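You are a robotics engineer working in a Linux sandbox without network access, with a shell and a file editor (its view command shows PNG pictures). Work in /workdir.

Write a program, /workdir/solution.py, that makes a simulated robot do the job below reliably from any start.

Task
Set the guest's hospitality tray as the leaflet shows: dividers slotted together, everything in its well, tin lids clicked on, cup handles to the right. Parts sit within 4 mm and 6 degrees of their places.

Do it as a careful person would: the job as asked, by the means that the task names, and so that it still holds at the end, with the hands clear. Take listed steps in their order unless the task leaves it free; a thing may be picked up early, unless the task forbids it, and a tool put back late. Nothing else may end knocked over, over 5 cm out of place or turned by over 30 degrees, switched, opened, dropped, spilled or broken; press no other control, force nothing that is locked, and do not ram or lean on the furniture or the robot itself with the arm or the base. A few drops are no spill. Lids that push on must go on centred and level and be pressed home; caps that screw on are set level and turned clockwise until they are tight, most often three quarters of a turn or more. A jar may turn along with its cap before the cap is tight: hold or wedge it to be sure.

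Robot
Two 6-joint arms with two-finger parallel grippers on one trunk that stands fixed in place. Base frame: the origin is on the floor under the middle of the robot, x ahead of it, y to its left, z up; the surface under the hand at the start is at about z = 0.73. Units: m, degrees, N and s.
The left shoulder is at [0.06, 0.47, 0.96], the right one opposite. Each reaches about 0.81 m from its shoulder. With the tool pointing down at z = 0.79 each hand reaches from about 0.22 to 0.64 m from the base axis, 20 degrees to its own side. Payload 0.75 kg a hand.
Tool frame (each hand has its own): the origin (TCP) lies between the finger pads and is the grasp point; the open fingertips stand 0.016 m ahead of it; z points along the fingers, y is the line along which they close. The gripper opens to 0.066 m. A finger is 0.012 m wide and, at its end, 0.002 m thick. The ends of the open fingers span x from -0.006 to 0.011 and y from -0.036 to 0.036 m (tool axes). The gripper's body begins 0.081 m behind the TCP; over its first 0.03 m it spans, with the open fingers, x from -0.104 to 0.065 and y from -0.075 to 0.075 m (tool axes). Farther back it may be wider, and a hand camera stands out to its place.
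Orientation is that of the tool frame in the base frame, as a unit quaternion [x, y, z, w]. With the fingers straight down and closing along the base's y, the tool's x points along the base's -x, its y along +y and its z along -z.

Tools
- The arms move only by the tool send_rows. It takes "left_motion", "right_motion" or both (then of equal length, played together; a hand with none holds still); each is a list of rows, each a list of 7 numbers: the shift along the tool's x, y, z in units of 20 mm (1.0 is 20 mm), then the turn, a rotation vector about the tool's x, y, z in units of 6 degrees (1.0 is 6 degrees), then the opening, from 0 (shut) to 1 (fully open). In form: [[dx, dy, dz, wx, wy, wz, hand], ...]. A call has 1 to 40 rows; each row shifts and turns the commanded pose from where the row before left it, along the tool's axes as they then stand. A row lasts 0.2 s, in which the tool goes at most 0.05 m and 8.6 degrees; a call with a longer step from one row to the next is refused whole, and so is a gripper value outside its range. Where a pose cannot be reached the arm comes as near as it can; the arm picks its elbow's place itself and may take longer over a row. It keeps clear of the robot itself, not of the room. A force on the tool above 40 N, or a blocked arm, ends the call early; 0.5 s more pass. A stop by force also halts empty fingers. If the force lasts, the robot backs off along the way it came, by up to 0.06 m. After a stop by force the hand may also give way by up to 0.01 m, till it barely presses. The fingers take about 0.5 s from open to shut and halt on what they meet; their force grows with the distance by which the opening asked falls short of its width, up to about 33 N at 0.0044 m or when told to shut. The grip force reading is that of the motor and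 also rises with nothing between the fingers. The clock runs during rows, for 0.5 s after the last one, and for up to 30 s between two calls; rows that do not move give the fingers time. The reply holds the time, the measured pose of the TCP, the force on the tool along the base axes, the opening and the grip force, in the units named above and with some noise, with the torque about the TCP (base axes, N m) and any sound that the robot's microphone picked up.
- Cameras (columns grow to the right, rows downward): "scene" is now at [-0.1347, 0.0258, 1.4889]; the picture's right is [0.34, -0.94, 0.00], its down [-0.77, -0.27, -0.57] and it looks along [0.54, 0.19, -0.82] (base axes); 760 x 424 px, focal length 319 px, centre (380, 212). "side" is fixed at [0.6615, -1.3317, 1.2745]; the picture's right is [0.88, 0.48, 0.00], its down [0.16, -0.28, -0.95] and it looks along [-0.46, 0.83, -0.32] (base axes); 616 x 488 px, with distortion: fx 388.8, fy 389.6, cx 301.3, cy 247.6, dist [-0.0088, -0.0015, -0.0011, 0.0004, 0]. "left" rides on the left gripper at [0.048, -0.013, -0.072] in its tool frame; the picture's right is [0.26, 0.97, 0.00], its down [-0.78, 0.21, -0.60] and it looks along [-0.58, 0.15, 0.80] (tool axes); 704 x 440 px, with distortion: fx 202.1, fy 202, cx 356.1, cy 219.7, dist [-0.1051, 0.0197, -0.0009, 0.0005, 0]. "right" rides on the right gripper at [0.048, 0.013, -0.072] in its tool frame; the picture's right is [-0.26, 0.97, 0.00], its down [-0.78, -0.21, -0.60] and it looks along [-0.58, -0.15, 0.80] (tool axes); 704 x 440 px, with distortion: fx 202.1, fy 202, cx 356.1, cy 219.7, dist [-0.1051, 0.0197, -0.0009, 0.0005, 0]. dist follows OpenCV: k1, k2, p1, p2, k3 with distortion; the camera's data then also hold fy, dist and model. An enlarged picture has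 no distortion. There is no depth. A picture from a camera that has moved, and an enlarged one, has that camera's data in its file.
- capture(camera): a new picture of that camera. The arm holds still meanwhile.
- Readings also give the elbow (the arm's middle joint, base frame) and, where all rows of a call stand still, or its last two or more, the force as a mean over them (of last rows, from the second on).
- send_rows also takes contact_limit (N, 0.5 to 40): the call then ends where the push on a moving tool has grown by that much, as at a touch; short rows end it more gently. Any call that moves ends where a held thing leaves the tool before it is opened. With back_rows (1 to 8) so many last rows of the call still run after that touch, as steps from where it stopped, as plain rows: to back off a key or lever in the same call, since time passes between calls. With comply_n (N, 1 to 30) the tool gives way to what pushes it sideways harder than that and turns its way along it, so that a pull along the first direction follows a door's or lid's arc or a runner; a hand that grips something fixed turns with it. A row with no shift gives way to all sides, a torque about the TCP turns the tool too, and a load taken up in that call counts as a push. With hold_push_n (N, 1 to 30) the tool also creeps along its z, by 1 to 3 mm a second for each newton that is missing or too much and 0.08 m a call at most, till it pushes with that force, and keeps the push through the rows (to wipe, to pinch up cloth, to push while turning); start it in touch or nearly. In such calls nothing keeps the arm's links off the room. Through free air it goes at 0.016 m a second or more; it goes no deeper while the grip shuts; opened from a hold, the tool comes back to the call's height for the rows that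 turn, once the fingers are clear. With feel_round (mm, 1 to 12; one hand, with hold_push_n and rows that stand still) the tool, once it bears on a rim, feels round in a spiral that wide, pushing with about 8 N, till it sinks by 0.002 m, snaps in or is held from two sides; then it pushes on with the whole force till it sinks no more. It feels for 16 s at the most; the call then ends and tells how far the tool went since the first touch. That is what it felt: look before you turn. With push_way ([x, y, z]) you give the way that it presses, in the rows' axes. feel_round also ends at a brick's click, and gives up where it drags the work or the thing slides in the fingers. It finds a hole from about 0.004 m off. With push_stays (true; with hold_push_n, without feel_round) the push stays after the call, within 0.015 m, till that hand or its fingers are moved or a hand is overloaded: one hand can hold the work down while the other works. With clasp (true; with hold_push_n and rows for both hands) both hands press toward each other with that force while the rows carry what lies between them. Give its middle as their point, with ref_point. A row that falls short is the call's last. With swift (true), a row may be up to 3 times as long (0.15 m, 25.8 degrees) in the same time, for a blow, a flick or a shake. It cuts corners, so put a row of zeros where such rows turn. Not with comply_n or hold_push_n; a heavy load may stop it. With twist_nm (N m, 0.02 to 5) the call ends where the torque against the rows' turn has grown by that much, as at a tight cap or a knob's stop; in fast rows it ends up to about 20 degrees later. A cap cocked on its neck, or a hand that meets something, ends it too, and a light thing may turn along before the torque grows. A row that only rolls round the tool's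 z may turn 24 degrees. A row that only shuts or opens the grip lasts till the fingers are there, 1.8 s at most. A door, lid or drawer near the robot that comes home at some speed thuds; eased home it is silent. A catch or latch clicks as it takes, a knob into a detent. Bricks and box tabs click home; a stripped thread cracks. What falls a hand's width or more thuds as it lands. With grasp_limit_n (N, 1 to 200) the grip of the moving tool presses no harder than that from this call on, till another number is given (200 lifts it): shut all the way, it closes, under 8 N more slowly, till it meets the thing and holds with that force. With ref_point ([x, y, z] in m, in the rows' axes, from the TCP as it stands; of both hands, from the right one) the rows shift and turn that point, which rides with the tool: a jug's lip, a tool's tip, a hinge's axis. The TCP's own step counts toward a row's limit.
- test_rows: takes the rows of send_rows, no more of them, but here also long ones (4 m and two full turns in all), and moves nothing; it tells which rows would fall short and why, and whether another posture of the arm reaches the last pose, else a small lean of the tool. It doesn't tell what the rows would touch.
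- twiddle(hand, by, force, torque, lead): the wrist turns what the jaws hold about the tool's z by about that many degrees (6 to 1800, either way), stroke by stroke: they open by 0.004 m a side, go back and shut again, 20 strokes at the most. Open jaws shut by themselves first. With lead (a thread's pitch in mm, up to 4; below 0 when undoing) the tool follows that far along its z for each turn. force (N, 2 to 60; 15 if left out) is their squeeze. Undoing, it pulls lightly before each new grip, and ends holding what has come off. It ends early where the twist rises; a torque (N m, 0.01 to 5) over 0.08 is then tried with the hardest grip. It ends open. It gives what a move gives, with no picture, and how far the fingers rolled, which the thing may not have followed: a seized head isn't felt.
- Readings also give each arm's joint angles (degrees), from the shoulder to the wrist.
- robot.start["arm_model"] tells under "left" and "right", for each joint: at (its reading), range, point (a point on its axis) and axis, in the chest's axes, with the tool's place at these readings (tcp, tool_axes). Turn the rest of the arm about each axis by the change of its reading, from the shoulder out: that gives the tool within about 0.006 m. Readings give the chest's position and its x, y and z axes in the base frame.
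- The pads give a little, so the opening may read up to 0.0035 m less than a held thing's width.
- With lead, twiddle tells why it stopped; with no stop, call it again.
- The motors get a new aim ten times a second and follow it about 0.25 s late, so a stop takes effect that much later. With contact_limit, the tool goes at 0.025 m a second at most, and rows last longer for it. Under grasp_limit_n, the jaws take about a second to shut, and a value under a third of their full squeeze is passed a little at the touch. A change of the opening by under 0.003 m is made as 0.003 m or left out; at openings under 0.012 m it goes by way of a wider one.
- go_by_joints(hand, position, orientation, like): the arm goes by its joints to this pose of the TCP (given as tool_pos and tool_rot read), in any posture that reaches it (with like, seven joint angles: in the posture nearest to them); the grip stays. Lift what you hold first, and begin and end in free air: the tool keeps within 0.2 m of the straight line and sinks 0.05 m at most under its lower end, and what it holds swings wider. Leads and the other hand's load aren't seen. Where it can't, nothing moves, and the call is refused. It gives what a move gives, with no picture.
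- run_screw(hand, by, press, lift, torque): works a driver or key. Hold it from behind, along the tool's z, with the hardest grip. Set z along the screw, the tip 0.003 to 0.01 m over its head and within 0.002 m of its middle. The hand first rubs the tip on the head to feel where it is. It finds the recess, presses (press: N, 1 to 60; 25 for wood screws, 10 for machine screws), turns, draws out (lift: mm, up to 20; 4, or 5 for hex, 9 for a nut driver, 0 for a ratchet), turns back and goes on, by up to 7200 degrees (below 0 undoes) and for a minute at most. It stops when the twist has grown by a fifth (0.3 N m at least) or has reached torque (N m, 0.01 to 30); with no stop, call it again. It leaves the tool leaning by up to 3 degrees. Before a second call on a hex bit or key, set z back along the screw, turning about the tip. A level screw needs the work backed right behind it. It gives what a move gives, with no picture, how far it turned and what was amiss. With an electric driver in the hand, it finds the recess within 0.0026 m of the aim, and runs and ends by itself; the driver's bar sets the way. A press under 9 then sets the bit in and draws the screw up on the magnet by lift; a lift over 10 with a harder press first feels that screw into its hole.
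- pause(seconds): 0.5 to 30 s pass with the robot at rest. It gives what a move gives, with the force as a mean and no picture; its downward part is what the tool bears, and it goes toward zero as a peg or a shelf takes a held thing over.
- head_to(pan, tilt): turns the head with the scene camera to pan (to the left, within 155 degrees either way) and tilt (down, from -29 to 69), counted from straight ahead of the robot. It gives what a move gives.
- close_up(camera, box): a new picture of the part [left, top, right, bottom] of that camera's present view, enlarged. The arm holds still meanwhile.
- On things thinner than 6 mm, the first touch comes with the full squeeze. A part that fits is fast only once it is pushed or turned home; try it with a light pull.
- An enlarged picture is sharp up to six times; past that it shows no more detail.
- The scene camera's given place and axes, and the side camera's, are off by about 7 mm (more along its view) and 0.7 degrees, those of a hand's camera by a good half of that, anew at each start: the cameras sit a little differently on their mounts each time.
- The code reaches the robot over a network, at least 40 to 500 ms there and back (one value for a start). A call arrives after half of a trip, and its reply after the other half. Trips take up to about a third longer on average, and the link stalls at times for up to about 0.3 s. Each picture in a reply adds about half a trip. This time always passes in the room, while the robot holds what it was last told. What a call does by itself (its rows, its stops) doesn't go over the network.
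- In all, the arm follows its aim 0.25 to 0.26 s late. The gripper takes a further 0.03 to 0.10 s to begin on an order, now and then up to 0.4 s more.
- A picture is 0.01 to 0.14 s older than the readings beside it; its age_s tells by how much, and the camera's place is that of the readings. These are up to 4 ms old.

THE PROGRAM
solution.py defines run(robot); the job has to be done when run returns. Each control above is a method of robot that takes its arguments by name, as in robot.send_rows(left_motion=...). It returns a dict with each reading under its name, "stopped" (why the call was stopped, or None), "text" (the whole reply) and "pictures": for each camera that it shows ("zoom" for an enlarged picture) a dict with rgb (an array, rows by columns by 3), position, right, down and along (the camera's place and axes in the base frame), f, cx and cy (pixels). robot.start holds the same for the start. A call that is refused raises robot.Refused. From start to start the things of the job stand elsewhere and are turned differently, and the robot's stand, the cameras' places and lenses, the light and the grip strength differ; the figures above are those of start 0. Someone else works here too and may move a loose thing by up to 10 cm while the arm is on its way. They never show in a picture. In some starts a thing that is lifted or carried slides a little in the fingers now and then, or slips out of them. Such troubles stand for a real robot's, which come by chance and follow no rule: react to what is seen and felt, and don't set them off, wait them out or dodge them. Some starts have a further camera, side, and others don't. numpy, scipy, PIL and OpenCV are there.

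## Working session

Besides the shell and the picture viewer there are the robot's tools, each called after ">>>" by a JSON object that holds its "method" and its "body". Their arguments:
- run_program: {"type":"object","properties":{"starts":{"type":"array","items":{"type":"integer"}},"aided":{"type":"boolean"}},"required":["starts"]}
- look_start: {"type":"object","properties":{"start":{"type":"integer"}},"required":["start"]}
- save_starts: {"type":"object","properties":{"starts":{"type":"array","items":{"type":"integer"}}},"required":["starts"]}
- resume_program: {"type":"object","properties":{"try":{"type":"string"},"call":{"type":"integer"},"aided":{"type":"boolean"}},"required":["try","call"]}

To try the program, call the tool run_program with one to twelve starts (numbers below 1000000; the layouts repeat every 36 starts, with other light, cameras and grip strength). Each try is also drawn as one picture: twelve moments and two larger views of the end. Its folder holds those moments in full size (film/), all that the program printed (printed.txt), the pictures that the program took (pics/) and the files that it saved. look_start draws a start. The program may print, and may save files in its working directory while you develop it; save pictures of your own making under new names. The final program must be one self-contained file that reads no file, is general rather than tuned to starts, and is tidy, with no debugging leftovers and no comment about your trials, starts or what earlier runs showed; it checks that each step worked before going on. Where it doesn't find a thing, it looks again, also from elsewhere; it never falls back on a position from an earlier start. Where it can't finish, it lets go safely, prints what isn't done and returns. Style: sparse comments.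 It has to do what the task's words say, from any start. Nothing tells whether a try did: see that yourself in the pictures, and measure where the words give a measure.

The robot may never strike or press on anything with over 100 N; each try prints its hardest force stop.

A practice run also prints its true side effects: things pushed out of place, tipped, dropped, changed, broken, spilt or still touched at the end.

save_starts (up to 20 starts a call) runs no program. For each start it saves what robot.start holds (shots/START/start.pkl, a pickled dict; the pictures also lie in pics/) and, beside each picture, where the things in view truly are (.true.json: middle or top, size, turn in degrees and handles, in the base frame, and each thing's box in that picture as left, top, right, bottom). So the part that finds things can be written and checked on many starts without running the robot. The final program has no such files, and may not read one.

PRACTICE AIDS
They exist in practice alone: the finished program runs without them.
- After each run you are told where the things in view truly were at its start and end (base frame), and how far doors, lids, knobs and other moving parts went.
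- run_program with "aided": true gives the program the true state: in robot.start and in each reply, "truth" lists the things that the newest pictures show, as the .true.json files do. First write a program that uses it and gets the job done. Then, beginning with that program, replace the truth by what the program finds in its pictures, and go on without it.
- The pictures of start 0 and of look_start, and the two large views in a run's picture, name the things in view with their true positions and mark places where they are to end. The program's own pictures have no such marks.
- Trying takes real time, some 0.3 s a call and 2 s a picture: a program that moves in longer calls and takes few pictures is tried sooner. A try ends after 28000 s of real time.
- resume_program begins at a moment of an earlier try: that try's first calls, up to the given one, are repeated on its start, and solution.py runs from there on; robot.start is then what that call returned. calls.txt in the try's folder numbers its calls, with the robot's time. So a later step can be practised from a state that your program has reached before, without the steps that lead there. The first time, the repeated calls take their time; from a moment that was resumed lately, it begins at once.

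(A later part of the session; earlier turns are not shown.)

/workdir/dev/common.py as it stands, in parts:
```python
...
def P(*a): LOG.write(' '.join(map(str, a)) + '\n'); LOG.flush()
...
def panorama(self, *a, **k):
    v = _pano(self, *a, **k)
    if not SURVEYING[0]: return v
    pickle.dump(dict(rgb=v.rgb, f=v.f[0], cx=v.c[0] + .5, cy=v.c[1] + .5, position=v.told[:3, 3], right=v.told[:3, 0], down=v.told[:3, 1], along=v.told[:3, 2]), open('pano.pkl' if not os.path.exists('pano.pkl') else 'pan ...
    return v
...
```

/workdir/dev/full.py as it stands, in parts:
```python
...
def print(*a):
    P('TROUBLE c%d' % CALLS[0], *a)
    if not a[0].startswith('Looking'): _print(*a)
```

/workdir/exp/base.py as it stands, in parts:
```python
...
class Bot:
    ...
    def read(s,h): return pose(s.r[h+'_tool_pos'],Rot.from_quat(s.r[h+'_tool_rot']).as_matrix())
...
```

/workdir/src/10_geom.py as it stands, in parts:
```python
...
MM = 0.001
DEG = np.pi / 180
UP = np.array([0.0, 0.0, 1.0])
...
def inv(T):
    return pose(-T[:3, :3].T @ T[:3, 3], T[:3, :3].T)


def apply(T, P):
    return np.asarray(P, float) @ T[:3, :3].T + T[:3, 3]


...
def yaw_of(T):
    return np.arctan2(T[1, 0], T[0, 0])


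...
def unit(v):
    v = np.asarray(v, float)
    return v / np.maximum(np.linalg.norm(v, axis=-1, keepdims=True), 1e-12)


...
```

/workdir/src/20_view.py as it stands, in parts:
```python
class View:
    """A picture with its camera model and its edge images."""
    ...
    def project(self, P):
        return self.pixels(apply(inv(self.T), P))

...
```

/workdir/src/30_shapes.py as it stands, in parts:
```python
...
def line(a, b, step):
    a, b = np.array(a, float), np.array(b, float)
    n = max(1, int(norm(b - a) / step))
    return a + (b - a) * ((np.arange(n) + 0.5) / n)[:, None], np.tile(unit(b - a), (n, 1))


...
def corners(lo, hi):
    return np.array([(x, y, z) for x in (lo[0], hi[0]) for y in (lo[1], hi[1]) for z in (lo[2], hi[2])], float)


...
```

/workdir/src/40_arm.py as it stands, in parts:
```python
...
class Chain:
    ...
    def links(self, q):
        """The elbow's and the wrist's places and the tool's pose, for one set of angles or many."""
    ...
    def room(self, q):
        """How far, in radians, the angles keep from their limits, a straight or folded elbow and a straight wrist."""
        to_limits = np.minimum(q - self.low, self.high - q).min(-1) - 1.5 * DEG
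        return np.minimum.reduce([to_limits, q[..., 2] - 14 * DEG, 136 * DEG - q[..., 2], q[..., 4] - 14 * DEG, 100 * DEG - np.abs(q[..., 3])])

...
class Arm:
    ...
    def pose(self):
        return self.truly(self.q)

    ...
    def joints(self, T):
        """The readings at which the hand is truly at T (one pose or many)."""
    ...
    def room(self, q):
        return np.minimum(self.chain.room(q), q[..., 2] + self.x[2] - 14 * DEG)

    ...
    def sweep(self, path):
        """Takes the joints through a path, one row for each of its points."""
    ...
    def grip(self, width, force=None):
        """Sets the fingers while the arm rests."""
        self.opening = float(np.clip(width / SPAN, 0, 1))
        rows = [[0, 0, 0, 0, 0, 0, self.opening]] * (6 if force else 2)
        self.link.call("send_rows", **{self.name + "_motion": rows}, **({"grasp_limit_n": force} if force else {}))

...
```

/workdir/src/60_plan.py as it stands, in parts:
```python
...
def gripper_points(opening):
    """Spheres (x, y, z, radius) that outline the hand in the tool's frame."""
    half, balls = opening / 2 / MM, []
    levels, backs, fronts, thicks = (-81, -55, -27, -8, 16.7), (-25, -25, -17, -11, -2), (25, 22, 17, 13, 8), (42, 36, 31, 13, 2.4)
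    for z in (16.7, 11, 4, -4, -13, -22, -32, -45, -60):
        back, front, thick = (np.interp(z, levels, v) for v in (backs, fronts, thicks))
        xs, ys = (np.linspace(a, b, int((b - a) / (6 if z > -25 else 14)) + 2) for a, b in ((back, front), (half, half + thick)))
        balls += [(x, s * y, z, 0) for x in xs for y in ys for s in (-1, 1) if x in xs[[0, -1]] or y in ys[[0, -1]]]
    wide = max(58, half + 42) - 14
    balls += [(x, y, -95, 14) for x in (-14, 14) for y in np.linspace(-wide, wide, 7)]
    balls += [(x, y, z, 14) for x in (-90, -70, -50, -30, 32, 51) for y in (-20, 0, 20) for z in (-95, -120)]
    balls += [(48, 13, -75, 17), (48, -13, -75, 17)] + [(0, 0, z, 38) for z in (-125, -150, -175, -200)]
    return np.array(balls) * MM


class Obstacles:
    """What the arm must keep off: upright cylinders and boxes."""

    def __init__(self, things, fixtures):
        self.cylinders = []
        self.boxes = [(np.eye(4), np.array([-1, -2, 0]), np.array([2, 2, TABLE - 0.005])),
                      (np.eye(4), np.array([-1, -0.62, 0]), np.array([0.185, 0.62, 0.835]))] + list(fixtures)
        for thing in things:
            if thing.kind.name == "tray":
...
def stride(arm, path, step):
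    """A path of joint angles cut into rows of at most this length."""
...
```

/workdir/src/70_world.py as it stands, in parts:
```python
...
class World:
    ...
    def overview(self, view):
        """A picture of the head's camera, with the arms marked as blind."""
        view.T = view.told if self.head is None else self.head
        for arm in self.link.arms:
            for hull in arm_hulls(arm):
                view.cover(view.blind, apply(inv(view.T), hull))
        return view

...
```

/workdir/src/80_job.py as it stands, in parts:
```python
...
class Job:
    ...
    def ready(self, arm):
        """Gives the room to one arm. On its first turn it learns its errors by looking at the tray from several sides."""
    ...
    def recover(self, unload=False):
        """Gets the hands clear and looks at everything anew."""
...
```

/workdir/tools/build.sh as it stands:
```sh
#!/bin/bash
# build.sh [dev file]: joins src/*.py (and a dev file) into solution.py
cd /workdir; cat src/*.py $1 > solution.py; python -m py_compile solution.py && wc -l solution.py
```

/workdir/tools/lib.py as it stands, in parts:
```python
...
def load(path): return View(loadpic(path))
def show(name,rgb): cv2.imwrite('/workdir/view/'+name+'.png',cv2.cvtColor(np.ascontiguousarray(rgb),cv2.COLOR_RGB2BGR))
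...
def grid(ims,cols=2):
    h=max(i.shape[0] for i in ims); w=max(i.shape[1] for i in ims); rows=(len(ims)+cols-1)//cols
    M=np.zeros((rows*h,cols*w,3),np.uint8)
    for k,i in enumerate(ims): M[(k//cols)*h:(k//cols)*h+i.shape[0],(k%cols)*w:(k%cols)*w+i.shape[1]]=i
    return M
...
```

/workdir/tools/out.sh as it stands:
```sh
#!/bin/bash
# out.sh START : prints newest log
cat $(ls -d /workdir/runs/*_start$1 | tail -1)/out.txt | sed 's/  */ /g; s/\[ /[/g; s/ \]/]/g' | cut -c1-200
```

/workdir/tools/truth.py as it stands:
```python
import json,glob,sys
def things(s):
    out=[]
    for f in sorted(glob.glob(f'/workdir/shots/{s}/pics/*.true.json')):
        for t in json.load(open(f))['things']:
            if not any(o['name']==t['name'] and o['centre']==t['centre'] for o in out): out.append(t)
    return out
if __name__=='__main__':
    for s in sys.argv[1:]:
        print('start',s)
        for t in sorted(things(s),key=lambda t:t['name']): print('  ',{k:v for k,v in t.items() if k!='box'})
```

View /workdir/view/a.png

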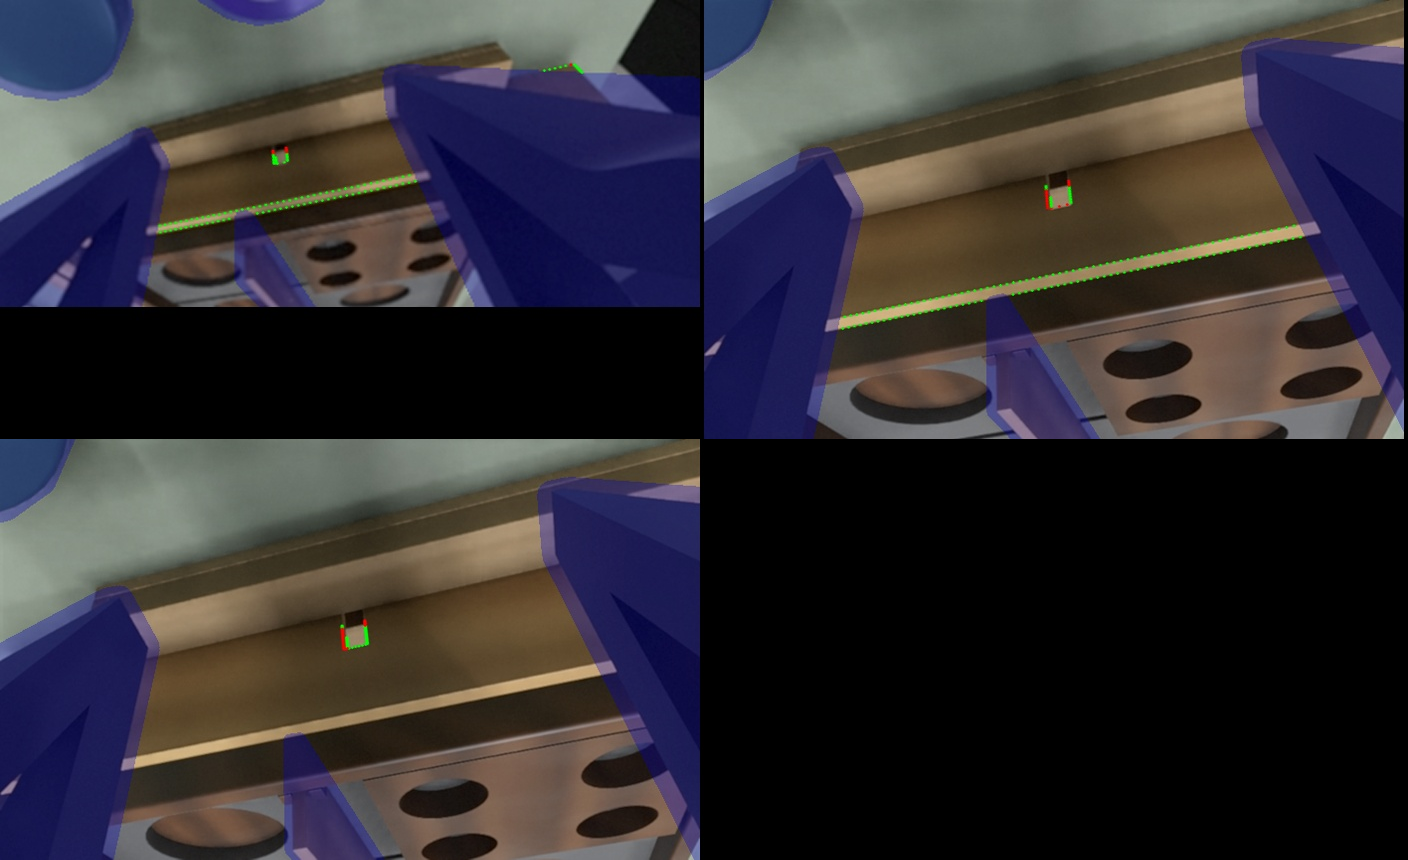

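View /workdir/view/b.png

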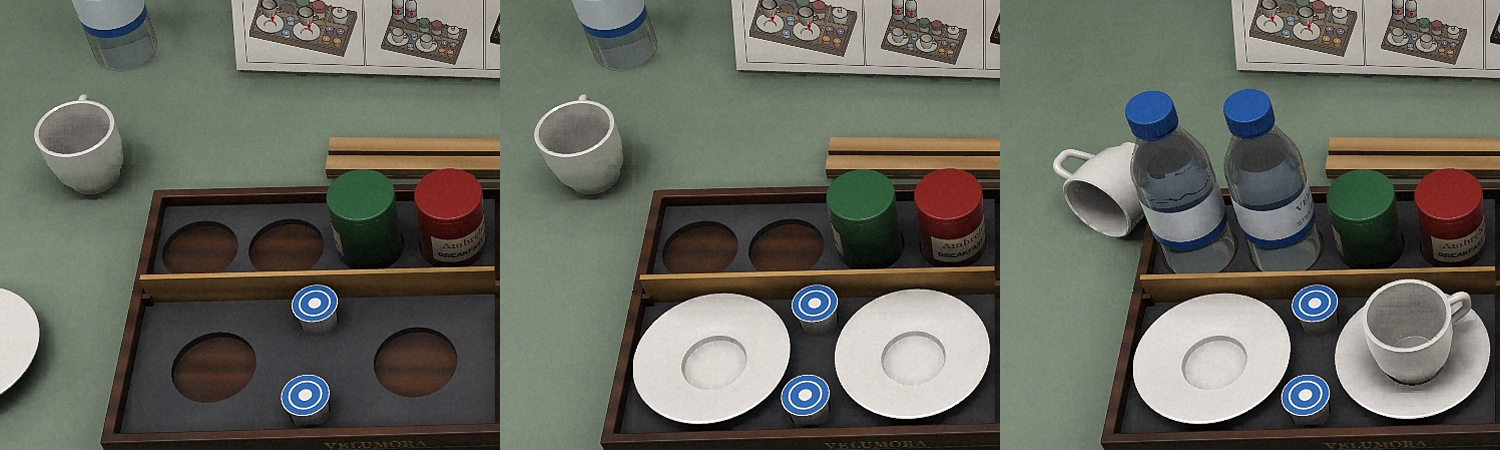

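```bash
cd /workdir && python - <<'E'
exec(open('/workdir/tools/lib.py').read())
ims=[]
for n in ('',1294,1420,1486,1535,1673):
    v=View(pickle.load(open(f'/workdir/runs/030_start0/pano{n}.pkl','rb')))
    uv=v.project(np.array([[0.55,0.38,0.76]]))[0].astype(int)
    ims.append(v.rgb[max(0,uv[1]-230):uv[1]+200,uv[0]-230:uv[0]+240])
show('b',grid(ims,3))
for n in ('',1294,1420):
  print([(k,T[:2,3].round(3),round(yaw_of(T)/DEG)) for k,T in pickle.load(open(f'/workdir/runs/030_start0/world{n}.pkl','rb'))['things'] if k in('cup','bottle','saucer')])
E
python tools/truth.py 0 | grep -i "cup\|bottle" | cut -c1-200; tools/out.sh 0 | awk '/SURVEY c1294/{p=1} p; /SURVEY c1420/{exit}' | grep "PICK\|travel\|check.*cup\|HELD\|PLACED\|PUT" | cut -c1-150
```

```text
[('cup', array([0.563, 0.513]), 88), ('cup', array([0.545, 0.369]), -22), ('saucer', array([0.351, 0.579]), 0), ('saucer', array([0.369, 0.418]), 0), ('bottle', array([0.693, 0.376]), 0), ('bottle', array([0.545, 0.618]), 0)]
[('cup', array([0.563, 0.512]), 88), ('cup', array([0.545, 0.369]), -22), ('saucer', array([0.369, 0.418]), 0), ('saucer', array([0.351, 0.579]), 0), ('bottle', array([0.693, 0.376]), 0), ('bottle', array([0.545, 0.618]), 0)]
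[('saucer', array([0.358, 0.24 ]), -88), ('saucer', array([0.361, 0.102]), -88), ('cup', array([0.545, 0.369]), -22), ('bottle', array([0.693, 0.376]), 0), ('bottle', array([0.545, 0.618]), 0)]
   {'name': 'coffee cup', 'centre': [0.546, 0.368, 0.758], 'size': [0.079, 0.058, 0.056], 'yaw': 7.0, 'tilt': 0, 'foot_top_z': [0.73, 0.786]}
PICK c1294 saucer left [350.7 579.29 730.18] grasp [43.44 -32.54 26.58] lean 50 q [-5. 59. 82. 31. 86. -70.]
 travel c1296 left [402.82 539.21 780.41] err [-0.62 -0.12 -0.74 -0.14 0.03 0.14]
 HELD [-1.38 -0.35 -0.93 -0.48 -0.68 1.24] w 2.9
PUT c1313 saucer [24. -44.75 7.55]
 travel c1315 left [329.97 69.14 830.77] err [-0.24 -0.17 -1.9 -0.12 0.66 -0.01]
 PLACED c1341 saucer [-0.92 -0.6 -0.64 -0.] tilt 0.1 t 1356
PICK c1341 saucer left [369.33 418.49 730.11] grasp [49.9 21.35 26.58] lean 50 q [1. 66. 66. -10. 98. -105.]
 travel c1343 left [429.89 443.65 816.03] err [-0.2 0.77 -0.59 -0.02 0.11 0.18]
 travel c1346 left [429.89 443.65 780.63] err [1.01 0.43 2.62 0.19 -0.12 0.09]
 HELD [0.56 -0.5 -0.75 -0.05 -0.06 -2.03] w 2.9
PUT c1369 saucer [-116. -44.75 7.55]
 travel c1372 left [361.04 195.74 825.58] err [-0.37 -0.27 -1.41 0.09 0.23 -0.05]
 PLACED c1400 saucer [1.28 0.79 -0.47 -0.] tilt 0.1 t 1409
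PICK c1400 cup left [545.01 369.14 729.99] grasp [2.5 0. 54.] lean 0 q [-14. 53. 70. 4. 59. 7.]
 travel c1402 left [547.22 368.12 916.56] err [0.26 0.39 0.1 0.24 0.06 0.18]
 check c1404 cup f319 m0.16 n49 [-0.1 -0.04 -0.03 -0. -0. 0.01]
 check c1406 cup f1280 m0.08 n198 [0.12 -1.1 -0.17 0. 0. 0.33]
 travel c1413 left [260.1 699.9 1030.] err [0.44 -0.22 0.8 0.19 -0.14 -0.04]
```

View /workdir/view/b.png

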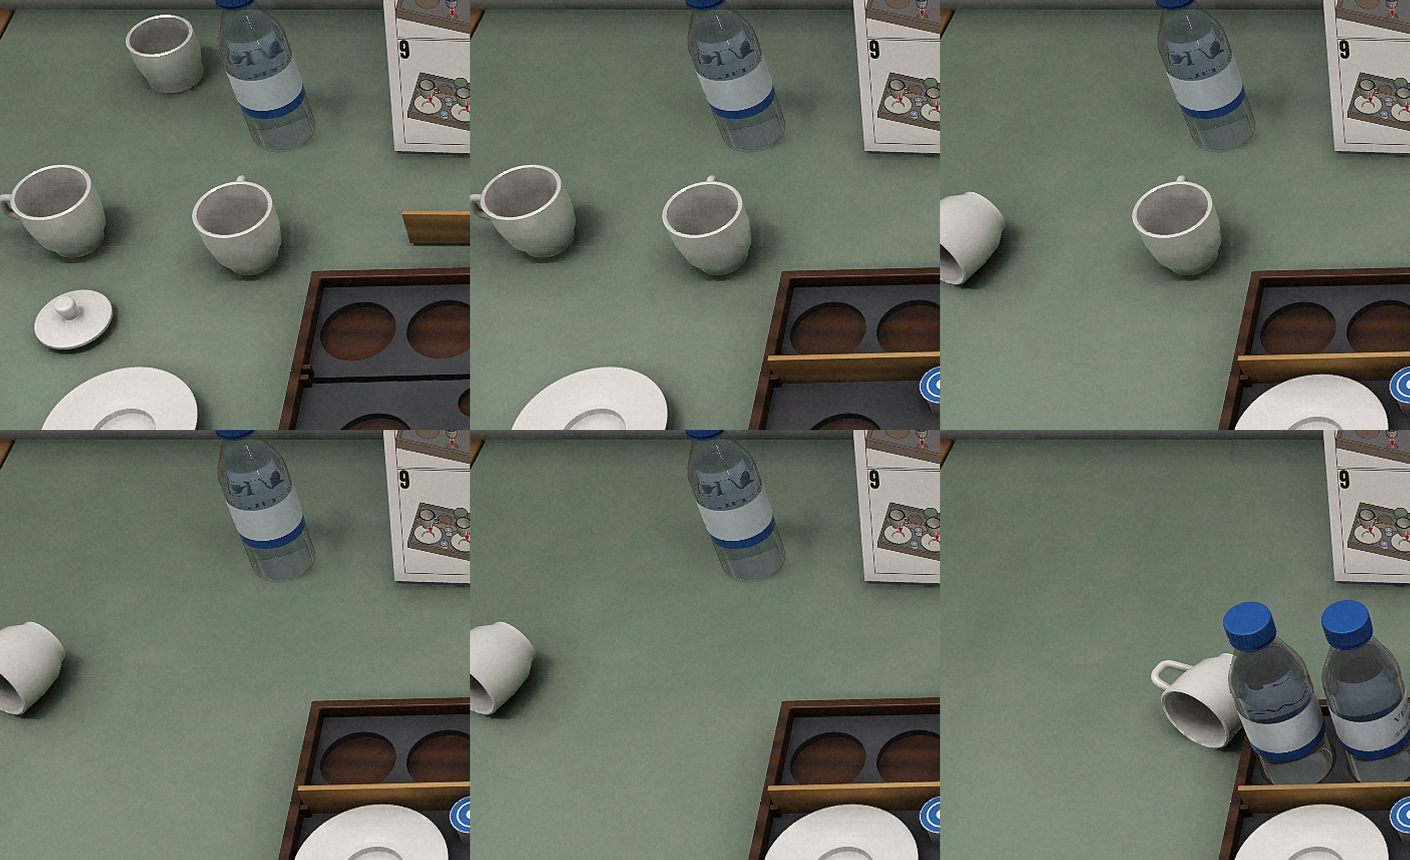

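```bash
cd /workdir && ls runs/030_start0/pics | grep "^1[34][0-9][0-9]_.*png" | tr '\n' ' '; tools/out.sh 0 | awk '/PICK c1341/{p=1} p; /PUT c1369/{exit}' | cut -c1-150; tools/out.sh 0 | awk '/PICK c1294/{p=1} p; /PUT c1313/{exit}' | cut -c1-150
```

```text
1301_zoom.png 1302_scene.png 1303_left.png 1304_zoom.png 1312_scene.png 1313_zoom.png 1314_zoom.png 1315_zoom.png 1316_zoom.png 1317_zoom.png 1318_zoom.png 1321_zoom.png 1322_scene.png 1323_left.png 1324_zoom.png 1332_scene.png 1333_zoom.png 1334_zoom.png 1335_zoom.png 1336_zoom.png 1337_zoom.png 1338_zoom.png 1341_zoom.png 1344_zoom.png 1357_zoom.png 1360_left.png 1361_zoom.png 1364_left.png 1365_zoom.png 1384_left.png 1385_zoom.png 1388_scene.png 1389_left.png 1391_zoom.png 1392_scene.png 1393_left.png 1395_zoom.png 1413_zoom.png 1417_left.png 1418_zoom.png 1421_left.png 1422_zoom.png 1443_left.png 1444_zoom.png 1447_scene.png 1448_left.png 1449_scene.png 1450_zoom.png 1458_scene.png 1459_zoom.png 1460_zoom.png 1461_zoom.png 1462_zoom.png 1463_zoom.png 1464_zoom.png 1467_scene.png 1468_left.png 1469_zoom.png 1472_zoom.png 1473_scene.png 1474_left.png 1475_zoom.png 1477_zoom.png 1492_zoom.png 1495_left.png 1496_zoom.png PICK c1341 saucer left [369.33 418.49 730.11] grasp [49.9 21.35 26.58] lean 50 q [1. 66. 66. -10. 98. -105.]
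 travel c1343 left [429.89 443.65 816.03] err [-0.2 0.77 -0.59 -0.02 0.11 0.18]
 travel c1346 left [429.89 443.65 780.63] err [1.01 0.43 2.62 0.19 -0.12 0.09]
 fit493 c1347 saucer m0.93 n421 d [0.61 1.18 -0. -0.09 0.42 0.63] sd [0.25 0.08 0.13]
 straight c1350 err [6.1 -0.84 13.7 0.72 -1.7 0.16] F [-14.5 -0.6 22.7] w 17.0
 fit494 c1351 saucer m0.89 n519 d [-0.07 0.56 -0.43 0.03 0.04 0.03] sd [0.18 0.06 0.1]
 lower c1361 err [0.18 0.1 -0.6 -0.64 0.85 0.21]
 grip c1363 w 5.9 f 33.0
 straight c1368 err [-0.1 -0.33 -1.51 -0.05 -0.18 0.] F [10.6 -0.1 -5.9] w 2.9
 fit495 c1369 saucer m0.72 n271 d [1.04 -0.2 0.08 1.49 0.63 1.22] sd [0.54 0.31 0.38]
 HELD [0.56 -0.5 -0.75 -0.05 -0.06 -2.03] w 2.9
PUT c1369 saucer [-116. -44.75 7.55]
PICK c1294 saucer left [350.7 579.29 730.18] grasp [43.44 -32.54 26.58] lean 50 q [-5. 59. 82. 31. 86. -70.]
 travel c1296 left [402.82 539.21 780.41] err [-0.62 -0.12 -0.74 -0.14 0.03 0.14]
 fit484 c1297 saucer m0.92 n419 d [0.77 1.87 -0.33 0.02 0.21 0.6] sd [0.15 0.19 0.12]
 straight c1299 err [-0.55 0.65 -0.28 -0.02 0.22 -0.05] F [-9.1 -0.5 3.2] w 16.8
 fit485 c1300 saucer m0.88 n525 d [0.02 -0.32 0.03 -0.06 0.08 0.12] sd [0.12 0.14 0.09]
 lower c1305 err [-0.42 0.2 -0.37 -0.87 0.61 1.14]
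 grip c1307 w 6.2 f 33.3
 straight c1312 err [0.32 -0.66 -1.52 -0.3 -0.15 -0.07] F [8.5 -0.8 -6.5] w 2.9
 fit486 c1313 saucer m0.70 n241 d [1.59 0.51 0.32 -0.12 0.67 -1.33] sd [0.19 0.48 0.23]
 HELD [-1.38 -0.35 -0.93 -0.48 -0.68 1.24] w 2.9
PUT c1313 saucer [24. -44.75 7.55]
```

```bash
cd /workdir && cat > dev/body.py <<'E'
def run(robot):
    job = Job(robot); job.recover()
    arm = job.link.arms[0]; job.ready(arm)
    out = []
    eye = job.world.head[:3, 3]
    p = np.array([0.42, 0.08, 0.97])
    d = unit(p - eye)
    z = unit(np.cross(UP, d) * -1 + 0.25 * np.cross(d, np.cross(d, UP)))
    z = unit(z - d * (z @ d))
    for k, x in enumerate((d, -d, np.cross(z, d), -np.cross(z, d))):
        T = pose(p, np.array([x, np.cross(z, x), z]).T)
        q = arm.joints(T); P(k, np.degrees(q), arm.room(q) / DEG)
        if arm.room(q) < -8 * DEG: continue
        try:
            arm.sweep(stride(arm, np.linspace(arm.q, q, 20), 0.03))
            for w in (0.003, 0.017, 0.066):
                arm.grip(w); arm.grip(w)
                v = job.world.overview(job.link.panorama(apply(arm.pose, corners((-0.1, -0.1, -0.26), (0.1, 0.1, 0.03))), 1000))
                out.append((v.rgb, v.f, v.c, v.T, arm.pose, arm.width, arm.q, arm.chain.links(arm.q)[0]))
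        except Exception: P(traceback.format_exc())
    pickle.dump(out, open('body.pkl', 'wb'))
E
(cat dev/common.py dev/body.py) > /tmp/dev.py; tools/build.sh /tmp/dev.py
```

```text
2202 solution.py
```

>>> {"method": "run_program", "body": {"starts": [4]}}

```text
start 4: the program ran to its end; ended at 101 s after 88 calls; force stops 0; side effects: none; picture: runs/031_start4/film.png
truly, at the start (base frame, m): hospitality tray middle [0.418, -0.076, 0.743], turned -89.0 degrees; long divider middle [0.594, -0.087, 0.751], turned -92.0 degrees; short divider middle [0.409, -0.292, 0.751], turned -1.0 degrees; strong coffee capsule middle [0.506, -0.517, 0.744], turned 43.0 degrees; strong coffee capsule middle [0.608, -0.305, 0.744], turned 171.0 degrees; mild coffee capsule middle [0.362, -0.555, 0.744], turned 20.0 degrees; mild coffee capsule middle [0.309, -0.384, 0.744], turned 93.0 degrees; milk portion middle [0.403, -0.46, 0.743], turned -5.0 degrees; milk portion middle [0.706, -0.365, 0.743], turned 58.0 degrees; green tea tin middle [0.669, -0.443, 0.76], turned -164.0 degrees; breakfast tea tin middle [0.527, -0.351, 0.76], turned -89.0 degrees; sugar bowl middle [0.579, 0.259, 0.753], turned 8.0 degrees; sugar bowl lid middle [0.593, 0.399, 0.744], turned -140.0 degrees; saucer middle [0.331, 0.235, 0.74], turned -90.0 degrees; coffee cup middle [0.455, 0.157, 0.758], turned 9.0 degrees; saucer middle [0.339, 0.397, 0.74], turned 29.0 degrees
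truly, at the end (base frame, m): hospitality tray middle [0.418, -0.076, 0.743], turned -89.0 degrees; long divider middle [0.594, -0.087, 0.751], turned -92.0 degrees; short divider middle [0.409, -0.292, 0.751], turned -1.0 degrees; strong coffee capsule middle [0.506, -0.517, 0.744], turned 43.0 degrees; strong coffee capsule middle [0.608, -0.305, 0.744], turned 171.0 degrees; mild coffee capsule middle [0.362, -0.555, 0.744], turned 20.0 degrees; mild coffee capsule middle [0.309, -0.384, 0.744], turned 93.0 degrees; milk portion middle [0.403, -0.46, 0.743], turned -5.0 degrees; milk portion middle [0.706, -0.365, 0.743], turned 58.0 degrees; green tea tin middle [0.669, -0.443, 0.76], turned -164.0 degrees; breakfast tea tin middle [0.527, -0.351, 0.76], turned -89.0 degrees; sugar bowl middle [0.579, 0.259, 0.753], turned 8.0 degrees; sugar bowl lid middle [0.593, 0.399, 0.744], turned -140.0 degrees; saucer middle [0.331, 0.235, 0.74], turned -90.0 degrees; coffee cup middle [0.455, 0.157, 0.758], turned 9.0 degrees; saucer middle [0.339, 0.397, 0.74], turned 29.0 degrees
```

```bash
cd /workdir && cat runs/031_start4/out.txt | grep -v "straight\|travel\|grip" | head; cat > exp/body.py <<'E'
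exec(open('/workdir/tools/lib.py').read())
out=pickle.load(open('/workdir/runs/031_start4/body.pkl','rb'))
def draw(i,balls=True):
    rgb,f,c,C,T,w,q,elbow=out[i]
    im=(255*(rgb/255.)**0.45).astype(np.uint8)
    pr=lambda P:(lambda Q:(Q[...,:2]/Q[...,2:]*f+c,Q[...,2]))(apply(inv(C)@T,P))
    if balls:
        m=np.zeros(im.shape[:2],np.uint8)
        B=gripper_points(w); uv,z=pr(B[:,:3])
        for p,r in zip(uv,B[:,3]*f[0]/z): cv2.circle(m,tuple(np.rint(p).astype(int)),max(1,int(r)),1,-1)
        cs,_=cv2.findContours(m,cv2.RETR_EXTERNAL,cv2.CHAIN_APPROX_NONE); cv2.drawContours(im,cs,-1,(255,0,0),1)
    uv,_=pr(corners((-0.1,-0.1,-0.28),(0.1,0.1,0.03))); lo=np.maximum(uv.min(0),0).astype(int); hi=uv.max(0).astype(int)
    return im[lo[1]:hi[1],lo[0]:hi[0]]
if __name__=='__main__':
    print(len(out))
    show('a',grid([draw(int(i)) for i in sys.argv[1:]],2))
E
python exp/body.py 1 2 4 7 
```

```text
0 [ -27.66   36.7    94.63 -100.86   62.93  178.07] -4.616623002139715
1 [ -27.61   36.99   94.81 -101.82   63.49   -1.09] -1.8163861071067422
2 [ -27.72   36.67   95.02 -101.73   62.83  -91.24] -1.7273241152228176
3 [ -27.55   37.03   94.42 -100.97   63.58   88.24] -0.9741607633341307
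12
```

View /workdir/view/a.png

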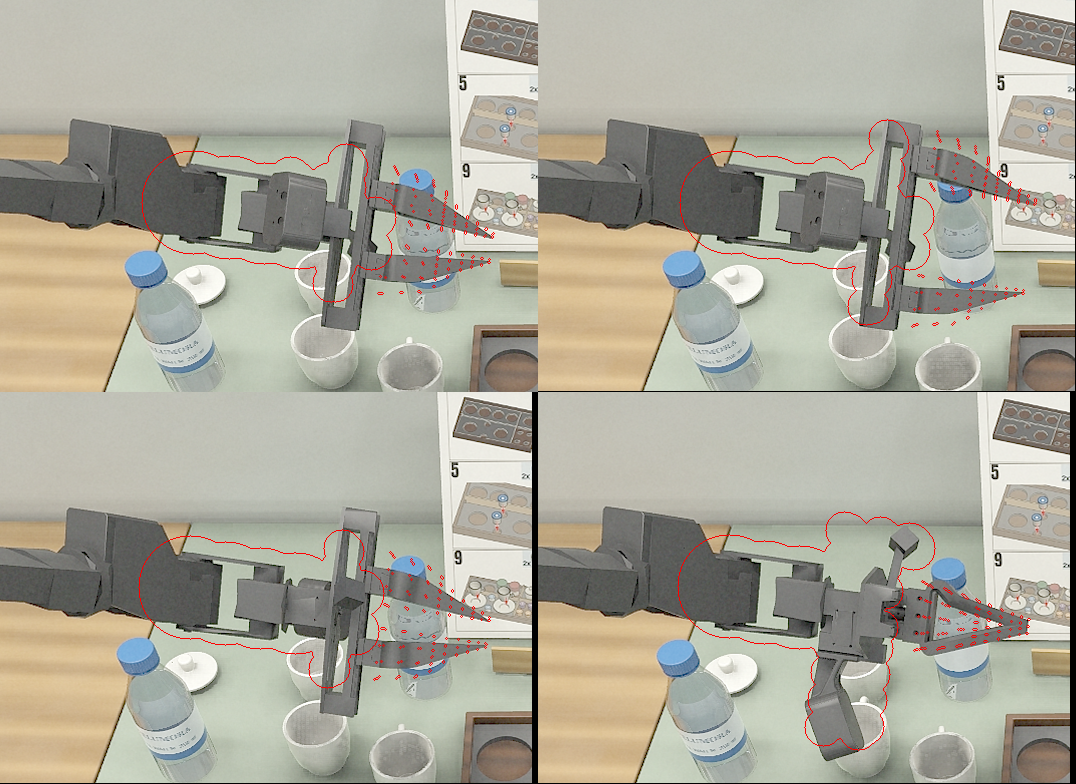

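```bash
cd /workdir && cat > exp/body2.py <<'E'
exec(open('/workdir/exp/body.py').read().split("if __name__")[0])
def rect(i,axis,balls=True):
    rgb,f,c,C,T,w,q,elbow=out[i]; k=2.4
    A,Z=np.meshgrid(np.arange(-125,100,1/k),np.arange(-270,30,1/k),indexing='ij')
    P=np.zeros(A.shape+(3,)); P[...,axis]=A*MM; P[...,2]=Z*MM
    Q=apply(inv(C)@T,P); uv=(Q[...,:2]/Q[...,2:]*f+c).astype(np.float32)
    im=cv2.remap((255*(rgb/255.)**0.45).astype(np.uint8),uv,None,cv2.INTER_CUBIC)
    for a in range(-120,100,20): cv2.line(im,(0,int((a+125)*k)),(2000,int((a+125)*k)),(0,120,255),1); cv2.putText(im,str(a),(0,int((a+125)*k)-2),0,.4,(0,0,200))
    for z in range(-260,30,20): cv2.line(im,(int((z+270)*k),0),(int((z+270)*k),2000),(0,120,255),1); cv2.putText(im,str(z),(int((z+270)*k)+1,10),0,.35,(0,0,200))
    m=np.zeros(im.shape[:2],np.uint8); B=gripper_points(w); eye=(inv(T)@C)[:3,3]; o=1-axis
    s=eye[o]/(eye[o]-B[:,o]); Bp=eye+(B[:,:3]-eye)*s[:,None]
    for p,r in zip(Bp/MM,B[:,3]*s/MM): cv2.circle(m,(int((p[2]+270)*k),int((p[axis]+125)*k)),max(1,int(r*k)),1,-1)
    cs,_=cv2.findContours(m,cv2.RETR_EXTERNAL,cv2.CHAIN_APPROX_NONE); cv2.drawContours(im,cs,-1,(255,0,0),1)
    print(i,eye.round(3))
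    return im
show('a',grid([rect(1,1),rect(4,1),rect(7,0),rect(10,0)]))
E
python exp/body2.py
```

```text
1 [-0.764 -0.045 -0.006]
4 [ 0.765  0.007 -0.006]
7 [-0.002  0.76   0.004]
10 [ 0.002 -0.763  0.002]
```

View /workdir/view/a.png

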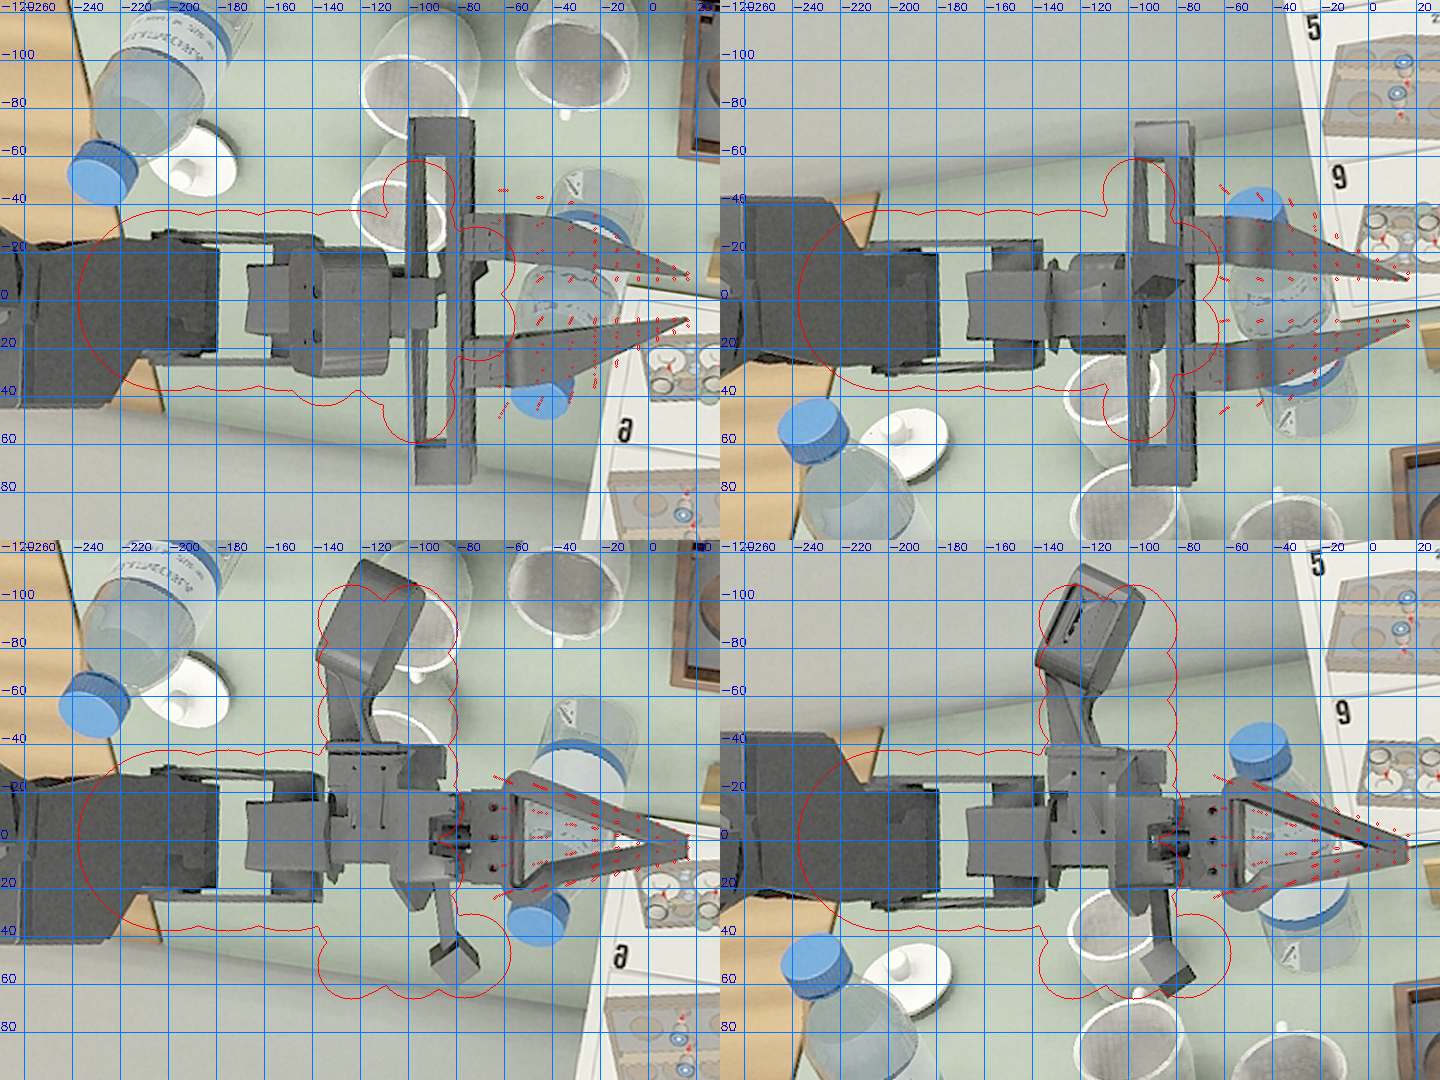

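```bash
cd /workdir && python - <<'E'
s=open('src/60_plan.py').read()
a=s.index('    half, balls = opening'); b=s.index('class Obstacles')
s=s[:a]+'''    half, balls = opening / 2 / MM, []
    levels, backs, fronts, thicks = (-73, -53, -27, -8, 16.7), (-22, -28, -18, -11, -2), (19, 27, 17, 13, 8), (29, 29, 21, 12, 2.4)
    for z in (16.7, 11, 4, -4, -13, -22, -32, -43, -53, -66):
        back, front, thick = (np.interp(z, levels, v) for v in (backs, fronts, thicks))
        xs, ys = (np.linspace(a, b, int((b - a) / (6 if z > -25 else 14)) + 2) for a, b in ((back, front), (half, half + thick)))
        balls += [(x, s * y, z, 0) for x in xs for y in ys for s in (-1, 1) if x in xs[[0, -1]] or y in ys[[0, -1]]]
    balls += [(x, y, z, 6) for x in (-17, -1, 15) for y in np.linspace(-71, 71, 11) for z in (-77, -95) if x != -1 or abs(y) > 70]
    casing = (14, -98), (14, -122), (-26, -98), (-26, -122), (-52, -124), (-76, -122), (-84, -114), (-100, -109), (-102, -119), (52, -81)
    balls += [(x, y, z, 16) for x, z in casing for y in (-12, 12)] + [(0, 0, z, 37) for z in (-150, -175, -200)]
    return np.array(balls) * MM


'''+s[b:]
open('src/60_plan.py','w').write(s)
E
tools/out.sh 2 | awk '/PLACED c481/{p=1} p; /PLACED c645/{exit}' | grep "PICK\|travel\|HELD\|PLACED\|PUT\|SURVEY" | cut -c1-150;  echo; tools/out.sh 2 | awk '/PLACED c1943/{p=1} p; /PUTBACK c2284/{exit}' | grep "PICK\|travel\|HELD\|PLACED\|PUT\|SURVEY\|check.*long" | cut -c1-150 | awk 'NR<14 || /long/ || /SURVEY/'
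```

```text
 PLACED c481 strong capsule [0.49 -1.56 -0.25 -40.56] tilt 0.1 t 514
PICK c481 strong capsule right [284.34 -279.83 729.87] grasp [-1.46 4.01 32.21] lean 48 q [65. 50. 100. -39. 71. 155.]
 travel c483 right [282.86 -275.79 816.06] err [-1.15 -1.67 -1.13 -0.17 0.16 -0.16]
 travel c486 right [282.86 -275.79 793.73] err [-0.67 -0.72 -0.38 0.2 -0.15 -0.12]
 HELD [-1.18 -0.16 -0.06 0.19 -0.89 -0.2] w 30.9
PUT c500 strong capsule [149.1 -23.7 14.]
 travel c506 right [260. -700. 1029.9] err [-0.07 0.64 0.14 0.02 0.1 0.12]
SURVEY c513 missing [] open [3, 4, 5]
PUT c513 strong capsule [149.1 -23.7 14.]
 travel c515 right [283.3 -276.24 786.19] err [-0.25 -0.41 -0.92 -0.05 0.34 -0.31]
PUTBACK c529
 travel c531 right [260. -700. 1029.9] err [-0.37 0.41 0.77 -0.13 -0.07 0.01]
SURVEY c538 missing [] open [3, 4, 5]
PICK c538 strong capsule right [284.24 -280.33 729.88] grasp [-1.46 4.01 32.21] lean 48 q [65. 50. 100. -39. 71. 155.]
 travel c541 right [282.77 -276.27 793.74] err [0.33 1.08 -0.58 0.48 0.07 -0.22]
 HELD [-0.58 -0.39 0.01 0.53 -0.19 -0.56] w 30.9
PUT c558 strong capsule [149.1 -23.7 14.]
 travel c563 right [260. -700. 1029.9] err [-0.29 0.63 0.17 -0.11 -0.23 -0.06]
SURVEY c570 missing [] open [3, 4, 5]
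PUT c570 strong capsule [149.1 -23.7 14.]
 travel c572 right [283.15 -276.58 786.72] err [-0.76 -1.27 -0.81 -0.13 0.3 -0.09]
PUTBACK c591
 travel c593 right [260. -700. 1029.9] err [-0.67 0.73 0.67 0.03 -0.2 -0.16]
SURVEY c600 missing [] open [3, 4, 5]
PICK c600 strong capsule right [284.57 -280.23 729.88] grasp [-1.46 4.01 32.21] lean 48 q [65. 50. 100. -39. 71. 155.]
 travel c602 right [283.1 -276.18 793.75] err [-0.34 -0.64 -0.72 0.05 0.33 -0.01]
 HELD [-0.99 0.08 0.25 -0.18 -1.22 0.18] w 30.9
PUT c615 strong capsule [149.1 -23.7 14.]
 travel c618 right [397.66 156.94 799.75] err [0.8 -0.85 -0.33 -0.2 0.03 -0.1]
 PLACED c645 strong capsule [1.36 -1.44 1.2 40.45] tilt 0.1 t 678

 PLACED c1943 bottle [0.13 0.08 1.05 -141.36] tilt 0.3 t 1872
PICK c1943 bottle left [679.94 366.51 730.26] grasp [-0.96 0.17 157.33] lean 24 q [-9. 55. 48. 1. 53. 3.]
 travel c1945 left [678.66 366.87 923.07] err [0.01 0.39 1.55 0.15 -0.09 0.01]
 HELD [-2.6 0.17 -1.59 -0.01 -0.29 0.01] w 29.9
PUT c1969 bottle [-140. 59.25 7.55]
 travel c1974 left [260. 700. 1029.9] err [1.13 0.12 -1.01 -0.21 0.05 -0.28]
SURVEY c1981 missing [] open [0, 19]
PUT c1981 bottle [-140. 59.25 7.55]
 travel c1987 left [673.02 364.61 911.04] err [-1.99 -0.71 -3.88 0.27 0.65 -0.05]
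PUTBACK c2009
 travel c2011 left [260. 700. 1029.9] err [0.52 0.54 1.02 0.08 0.04 -0.03]
SURVEY c2018 missing [] open [0, 19]
PICK c2018 bottle left [681. 366.05 730.3] grasp [-0.96 0.17 157.33] lean 24 q [-9. 55. 48. 1. 54. 3.]
SURVEY c2056 missing [] open [0, 19]
SURVEY c2091 missing [] open [0, 19]
SURVEY c2126 missing [] open [0, 19]
SURVEY c2157 missing [] open [0, 19]
SURVEY c2190 missing [] open [0, 19]
SURVEY c2222 missing [] open [0, 19]
 PLACED c2226 long divider [0.56 0.21 -0.11 0.01] tilt 0.3 t 2146
 check c2259 long divider f1280 m0.80 n253 [0.13 -0.74 -0.11 0.02 -0.02 0.01]
SURVEY c2259 missing [] open [19]
```

```bash
cd /workdir && tools/out.sh 4 | awk '/PUT c1[0-9][0-9] long/{p=1} p; /PLACED c209/{exit}' | cut -c1-150 | grep -v "check\|lower" | head -48
```

```text
(no output)
```

```bash
cd /workdir && cat > tools/out.sh <<'E'
#!/bin/bash
# out.sh START | RUN_startN : prints a log
d=$(ls -d /workdir/runs/*_start$1 2>/dev/null | tail -1); [ -z "$d" ] && d=/workdir/runs/$1
cat $d/out.txt | sed 's/  */ /g; s/\[ /[/g; s/ \]/]/g' | cut -c1-200
E
tools/out.sh 030_start4 | awk '/PUT c1[0-9][0-9] long/{p=1} p; /PLACED c209/{exit}' | cut -c1-150 | grep -v "check\|lower" | head -48
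```

```text
PUT c131 long divider [0. 14.3 7.55]
 travel c134 right [434.45 -195.85 804.83] err [0.17 0.68 -0.85 -0.01 0.02 0.04]
 fit98 c136 divider m0.85 n226 d [0.23 -0.11 -0.31 -0.14 -0.08 -0.07] sd [0.4 0.15 1.27]
 fit99 c136 tray m0.91 n1290 d [-0.22 -0.1 0.45 0.04 -0.01 -0.06] sd [0.19 0.11 0.22]
 look_down c136 True thing-goal [0.52 0.69 30.82] tilt 0.2 w 2.6
 straight c137 err [-0.07 0.33 0.34 -0.09 0.09 0.02] F [2.7 1.6 3.5] w 2.6
 fit100 c141 divider m0.76 n204 d [0.08 -0.01 -0.01 -0.03 -0.04 -0.03] sd [0.38 0.15 1.26]
 fit101 c141 tray m0.91 n1259 d [0.08 0.16 -0.01 0.04 -0. -0.01] sd [0.16 0.1 0.18]
 look_down c141 True thing-goal [-0.03 -0.43 21.97] tilt 0.1 w 2.6
 sink c151 err [-0.32 -0.91 -2.53 -0.35 0.25 -0.04] F [-2.3 -1.1 2.4]
 fit102 c154 divider m0.58 n104 d [0.12 -0.12 -0.91 -0.44 -0.02 -0.04] sd [0.43 0.24 1.5]
 fit103 c154 divider m0.59 n106 d [0.29 -0.27 -1.84 -0.76 0.17 -0.15] sd [0.83 0.72 3.36]
 fit104 c154 tray m0.87 n1061 d [-0.18 -0.13 -0.06 0.04 0.11 -0.01] sd [0.16 0.09 0.18]
 look_down c154 True thing-goal [0.25 -0.83 -4.21] tilt 1.1 w 2.6
 grip c155 w 9.6 f 0.1
 straight c158 err [-0.88 -0.8 -1.3 -0.09 -0. 0.27] F [-1.2 -1.4 -5.7] w 9.6
 fit105 c159 tray m0.92 n645 d [0.04 -0.15 -0.39 0.01 -0.01 -0.] sd [0.19 0.11 0.2]
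 fit106 c160 divider m0.84 n308 d [-0.44 0.31 0.06 -0.07 -0.29 0.08] sd [0.44 0.41 0.95]
 MISPLACED c160 long divider [0.68 -0.29 -4.25 -0.] tilt 1.1 t 188
PICK c160 long divider right [433.23 -78.18 733.26] grasp [-2.78 0. 34.91] lean 3 q [48. 66. 48. -4. 69. -40.]
 travel c162 right [433.23 -74.74 801.96] err [-0.33 -0.34 -0.29 0.06 0.11 -0.28]
 fit107 c163 divider m0.88 n270 d [0.16 -0.14 0.23 -0.05 0.04 -0.07] sd [0.34 0.53 0.96]
 straight c164 err [-0.38 -0.22 -0.85 0.03 -0.13 0.02] F [-0.1 -0.5 2.4] w 16.5
 fit108 c165 divider m0.91 n242 d [0.37 0.07 0.16 0.06 -0.09 -0.05] sd [0.32 0.53 0.88]
 grip c175 w 2.6 f 33.7
 straight c178 err [-0.44 -0.26 0.56 -0. -0.01 -0.08] F [-1.9 -2.1 -4.6] w 2.6
 fit109 c179 divider m1.00 n108 d [0.09 0.43 0.16 0.9 0.71 0.11] sd [0.18 1.28 0.96]
 HELD [-0.42 -0.09 -0.18 -0.69 -0.91 -0.14] w 2.6
PUT c179 long divider [0. 14.3 7.55]
 travel c181 right [432.97 -74.61 804.66] err [0.46 0.57 0.29 0.03 0.03 -0.01]
 fit110 c183 divider m1.00 n204 d [-0.04 0.24 0.01 0.5 0.08 0.09] sd [0.16 1.36 0.98]
 fit111 c183 tray m0.95 n1584 d [-0.05 0.39 0.25 0.04 -0.02 0.07] sd [0.13 0.11 0.12]
 look_down c183 True thing-goal [0.45 0.45 32.49] tilt 0.5 w 2.6
 straight c185 err [-0.76 -1.16 -1.3 -0.19 0.31 -0.03] F [-6.1 -8. 1.8] w 2.6
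 fit112 c188 divider m1.00 n206 d [-0.03 0.16 0.07 0.34 0.04 0.06] sd [0.16 1.45 0.99]
 fit113 c188 tray m0.96 n1507 d [-0.33 -0.02 0. 0. 0.01 0.03] sd [0.12 0.1 0.1]
 look_down c188 True thing-goal [0.23 0.56 23.53] tilt 0.4 w 2.6
 sink c200 err [0.5 0.66 -2.39 0.28 0.06 0.07] F [-1.8 -2. 3.7]
 fit114 c203 divider m1.00 n142 d [0.02 -0.06 0.06 -0.12 0. -0.04] sd [0.24 1.54 1.]
 fit115 c203 tray m0.94 n1286 d [-0.01 0.01 -0.12 0.01 0.02 0.07] sd [0.15 0.1 0.08]
 look_down c203 True thing-goal [0.42 0.67 -2.3] tilt 0.2 w 2.6
 grip c204 w 9.6 f 0.1
 straight c207 err [-0.95 -0.43 -0.4 -0.12 0.2 -0.] F [-1.4 -2.8 -5.2] w 9.6
 fit116 c208 tray m0.96 n773 d [0.07 0.11 -0.14 0.01 -0.02 0.06] sd [0.13 0.11 0.11]
 fit117 c209 divider m0.93 n268 d [0.04 -0.7 0.29 0.19 0.08 -0.04] sd [0.37 0.33 0.88]
 PLACED c209 long divider [-0.06 0.45 -2.14 -0.01] tilt 0.4 t 229
```

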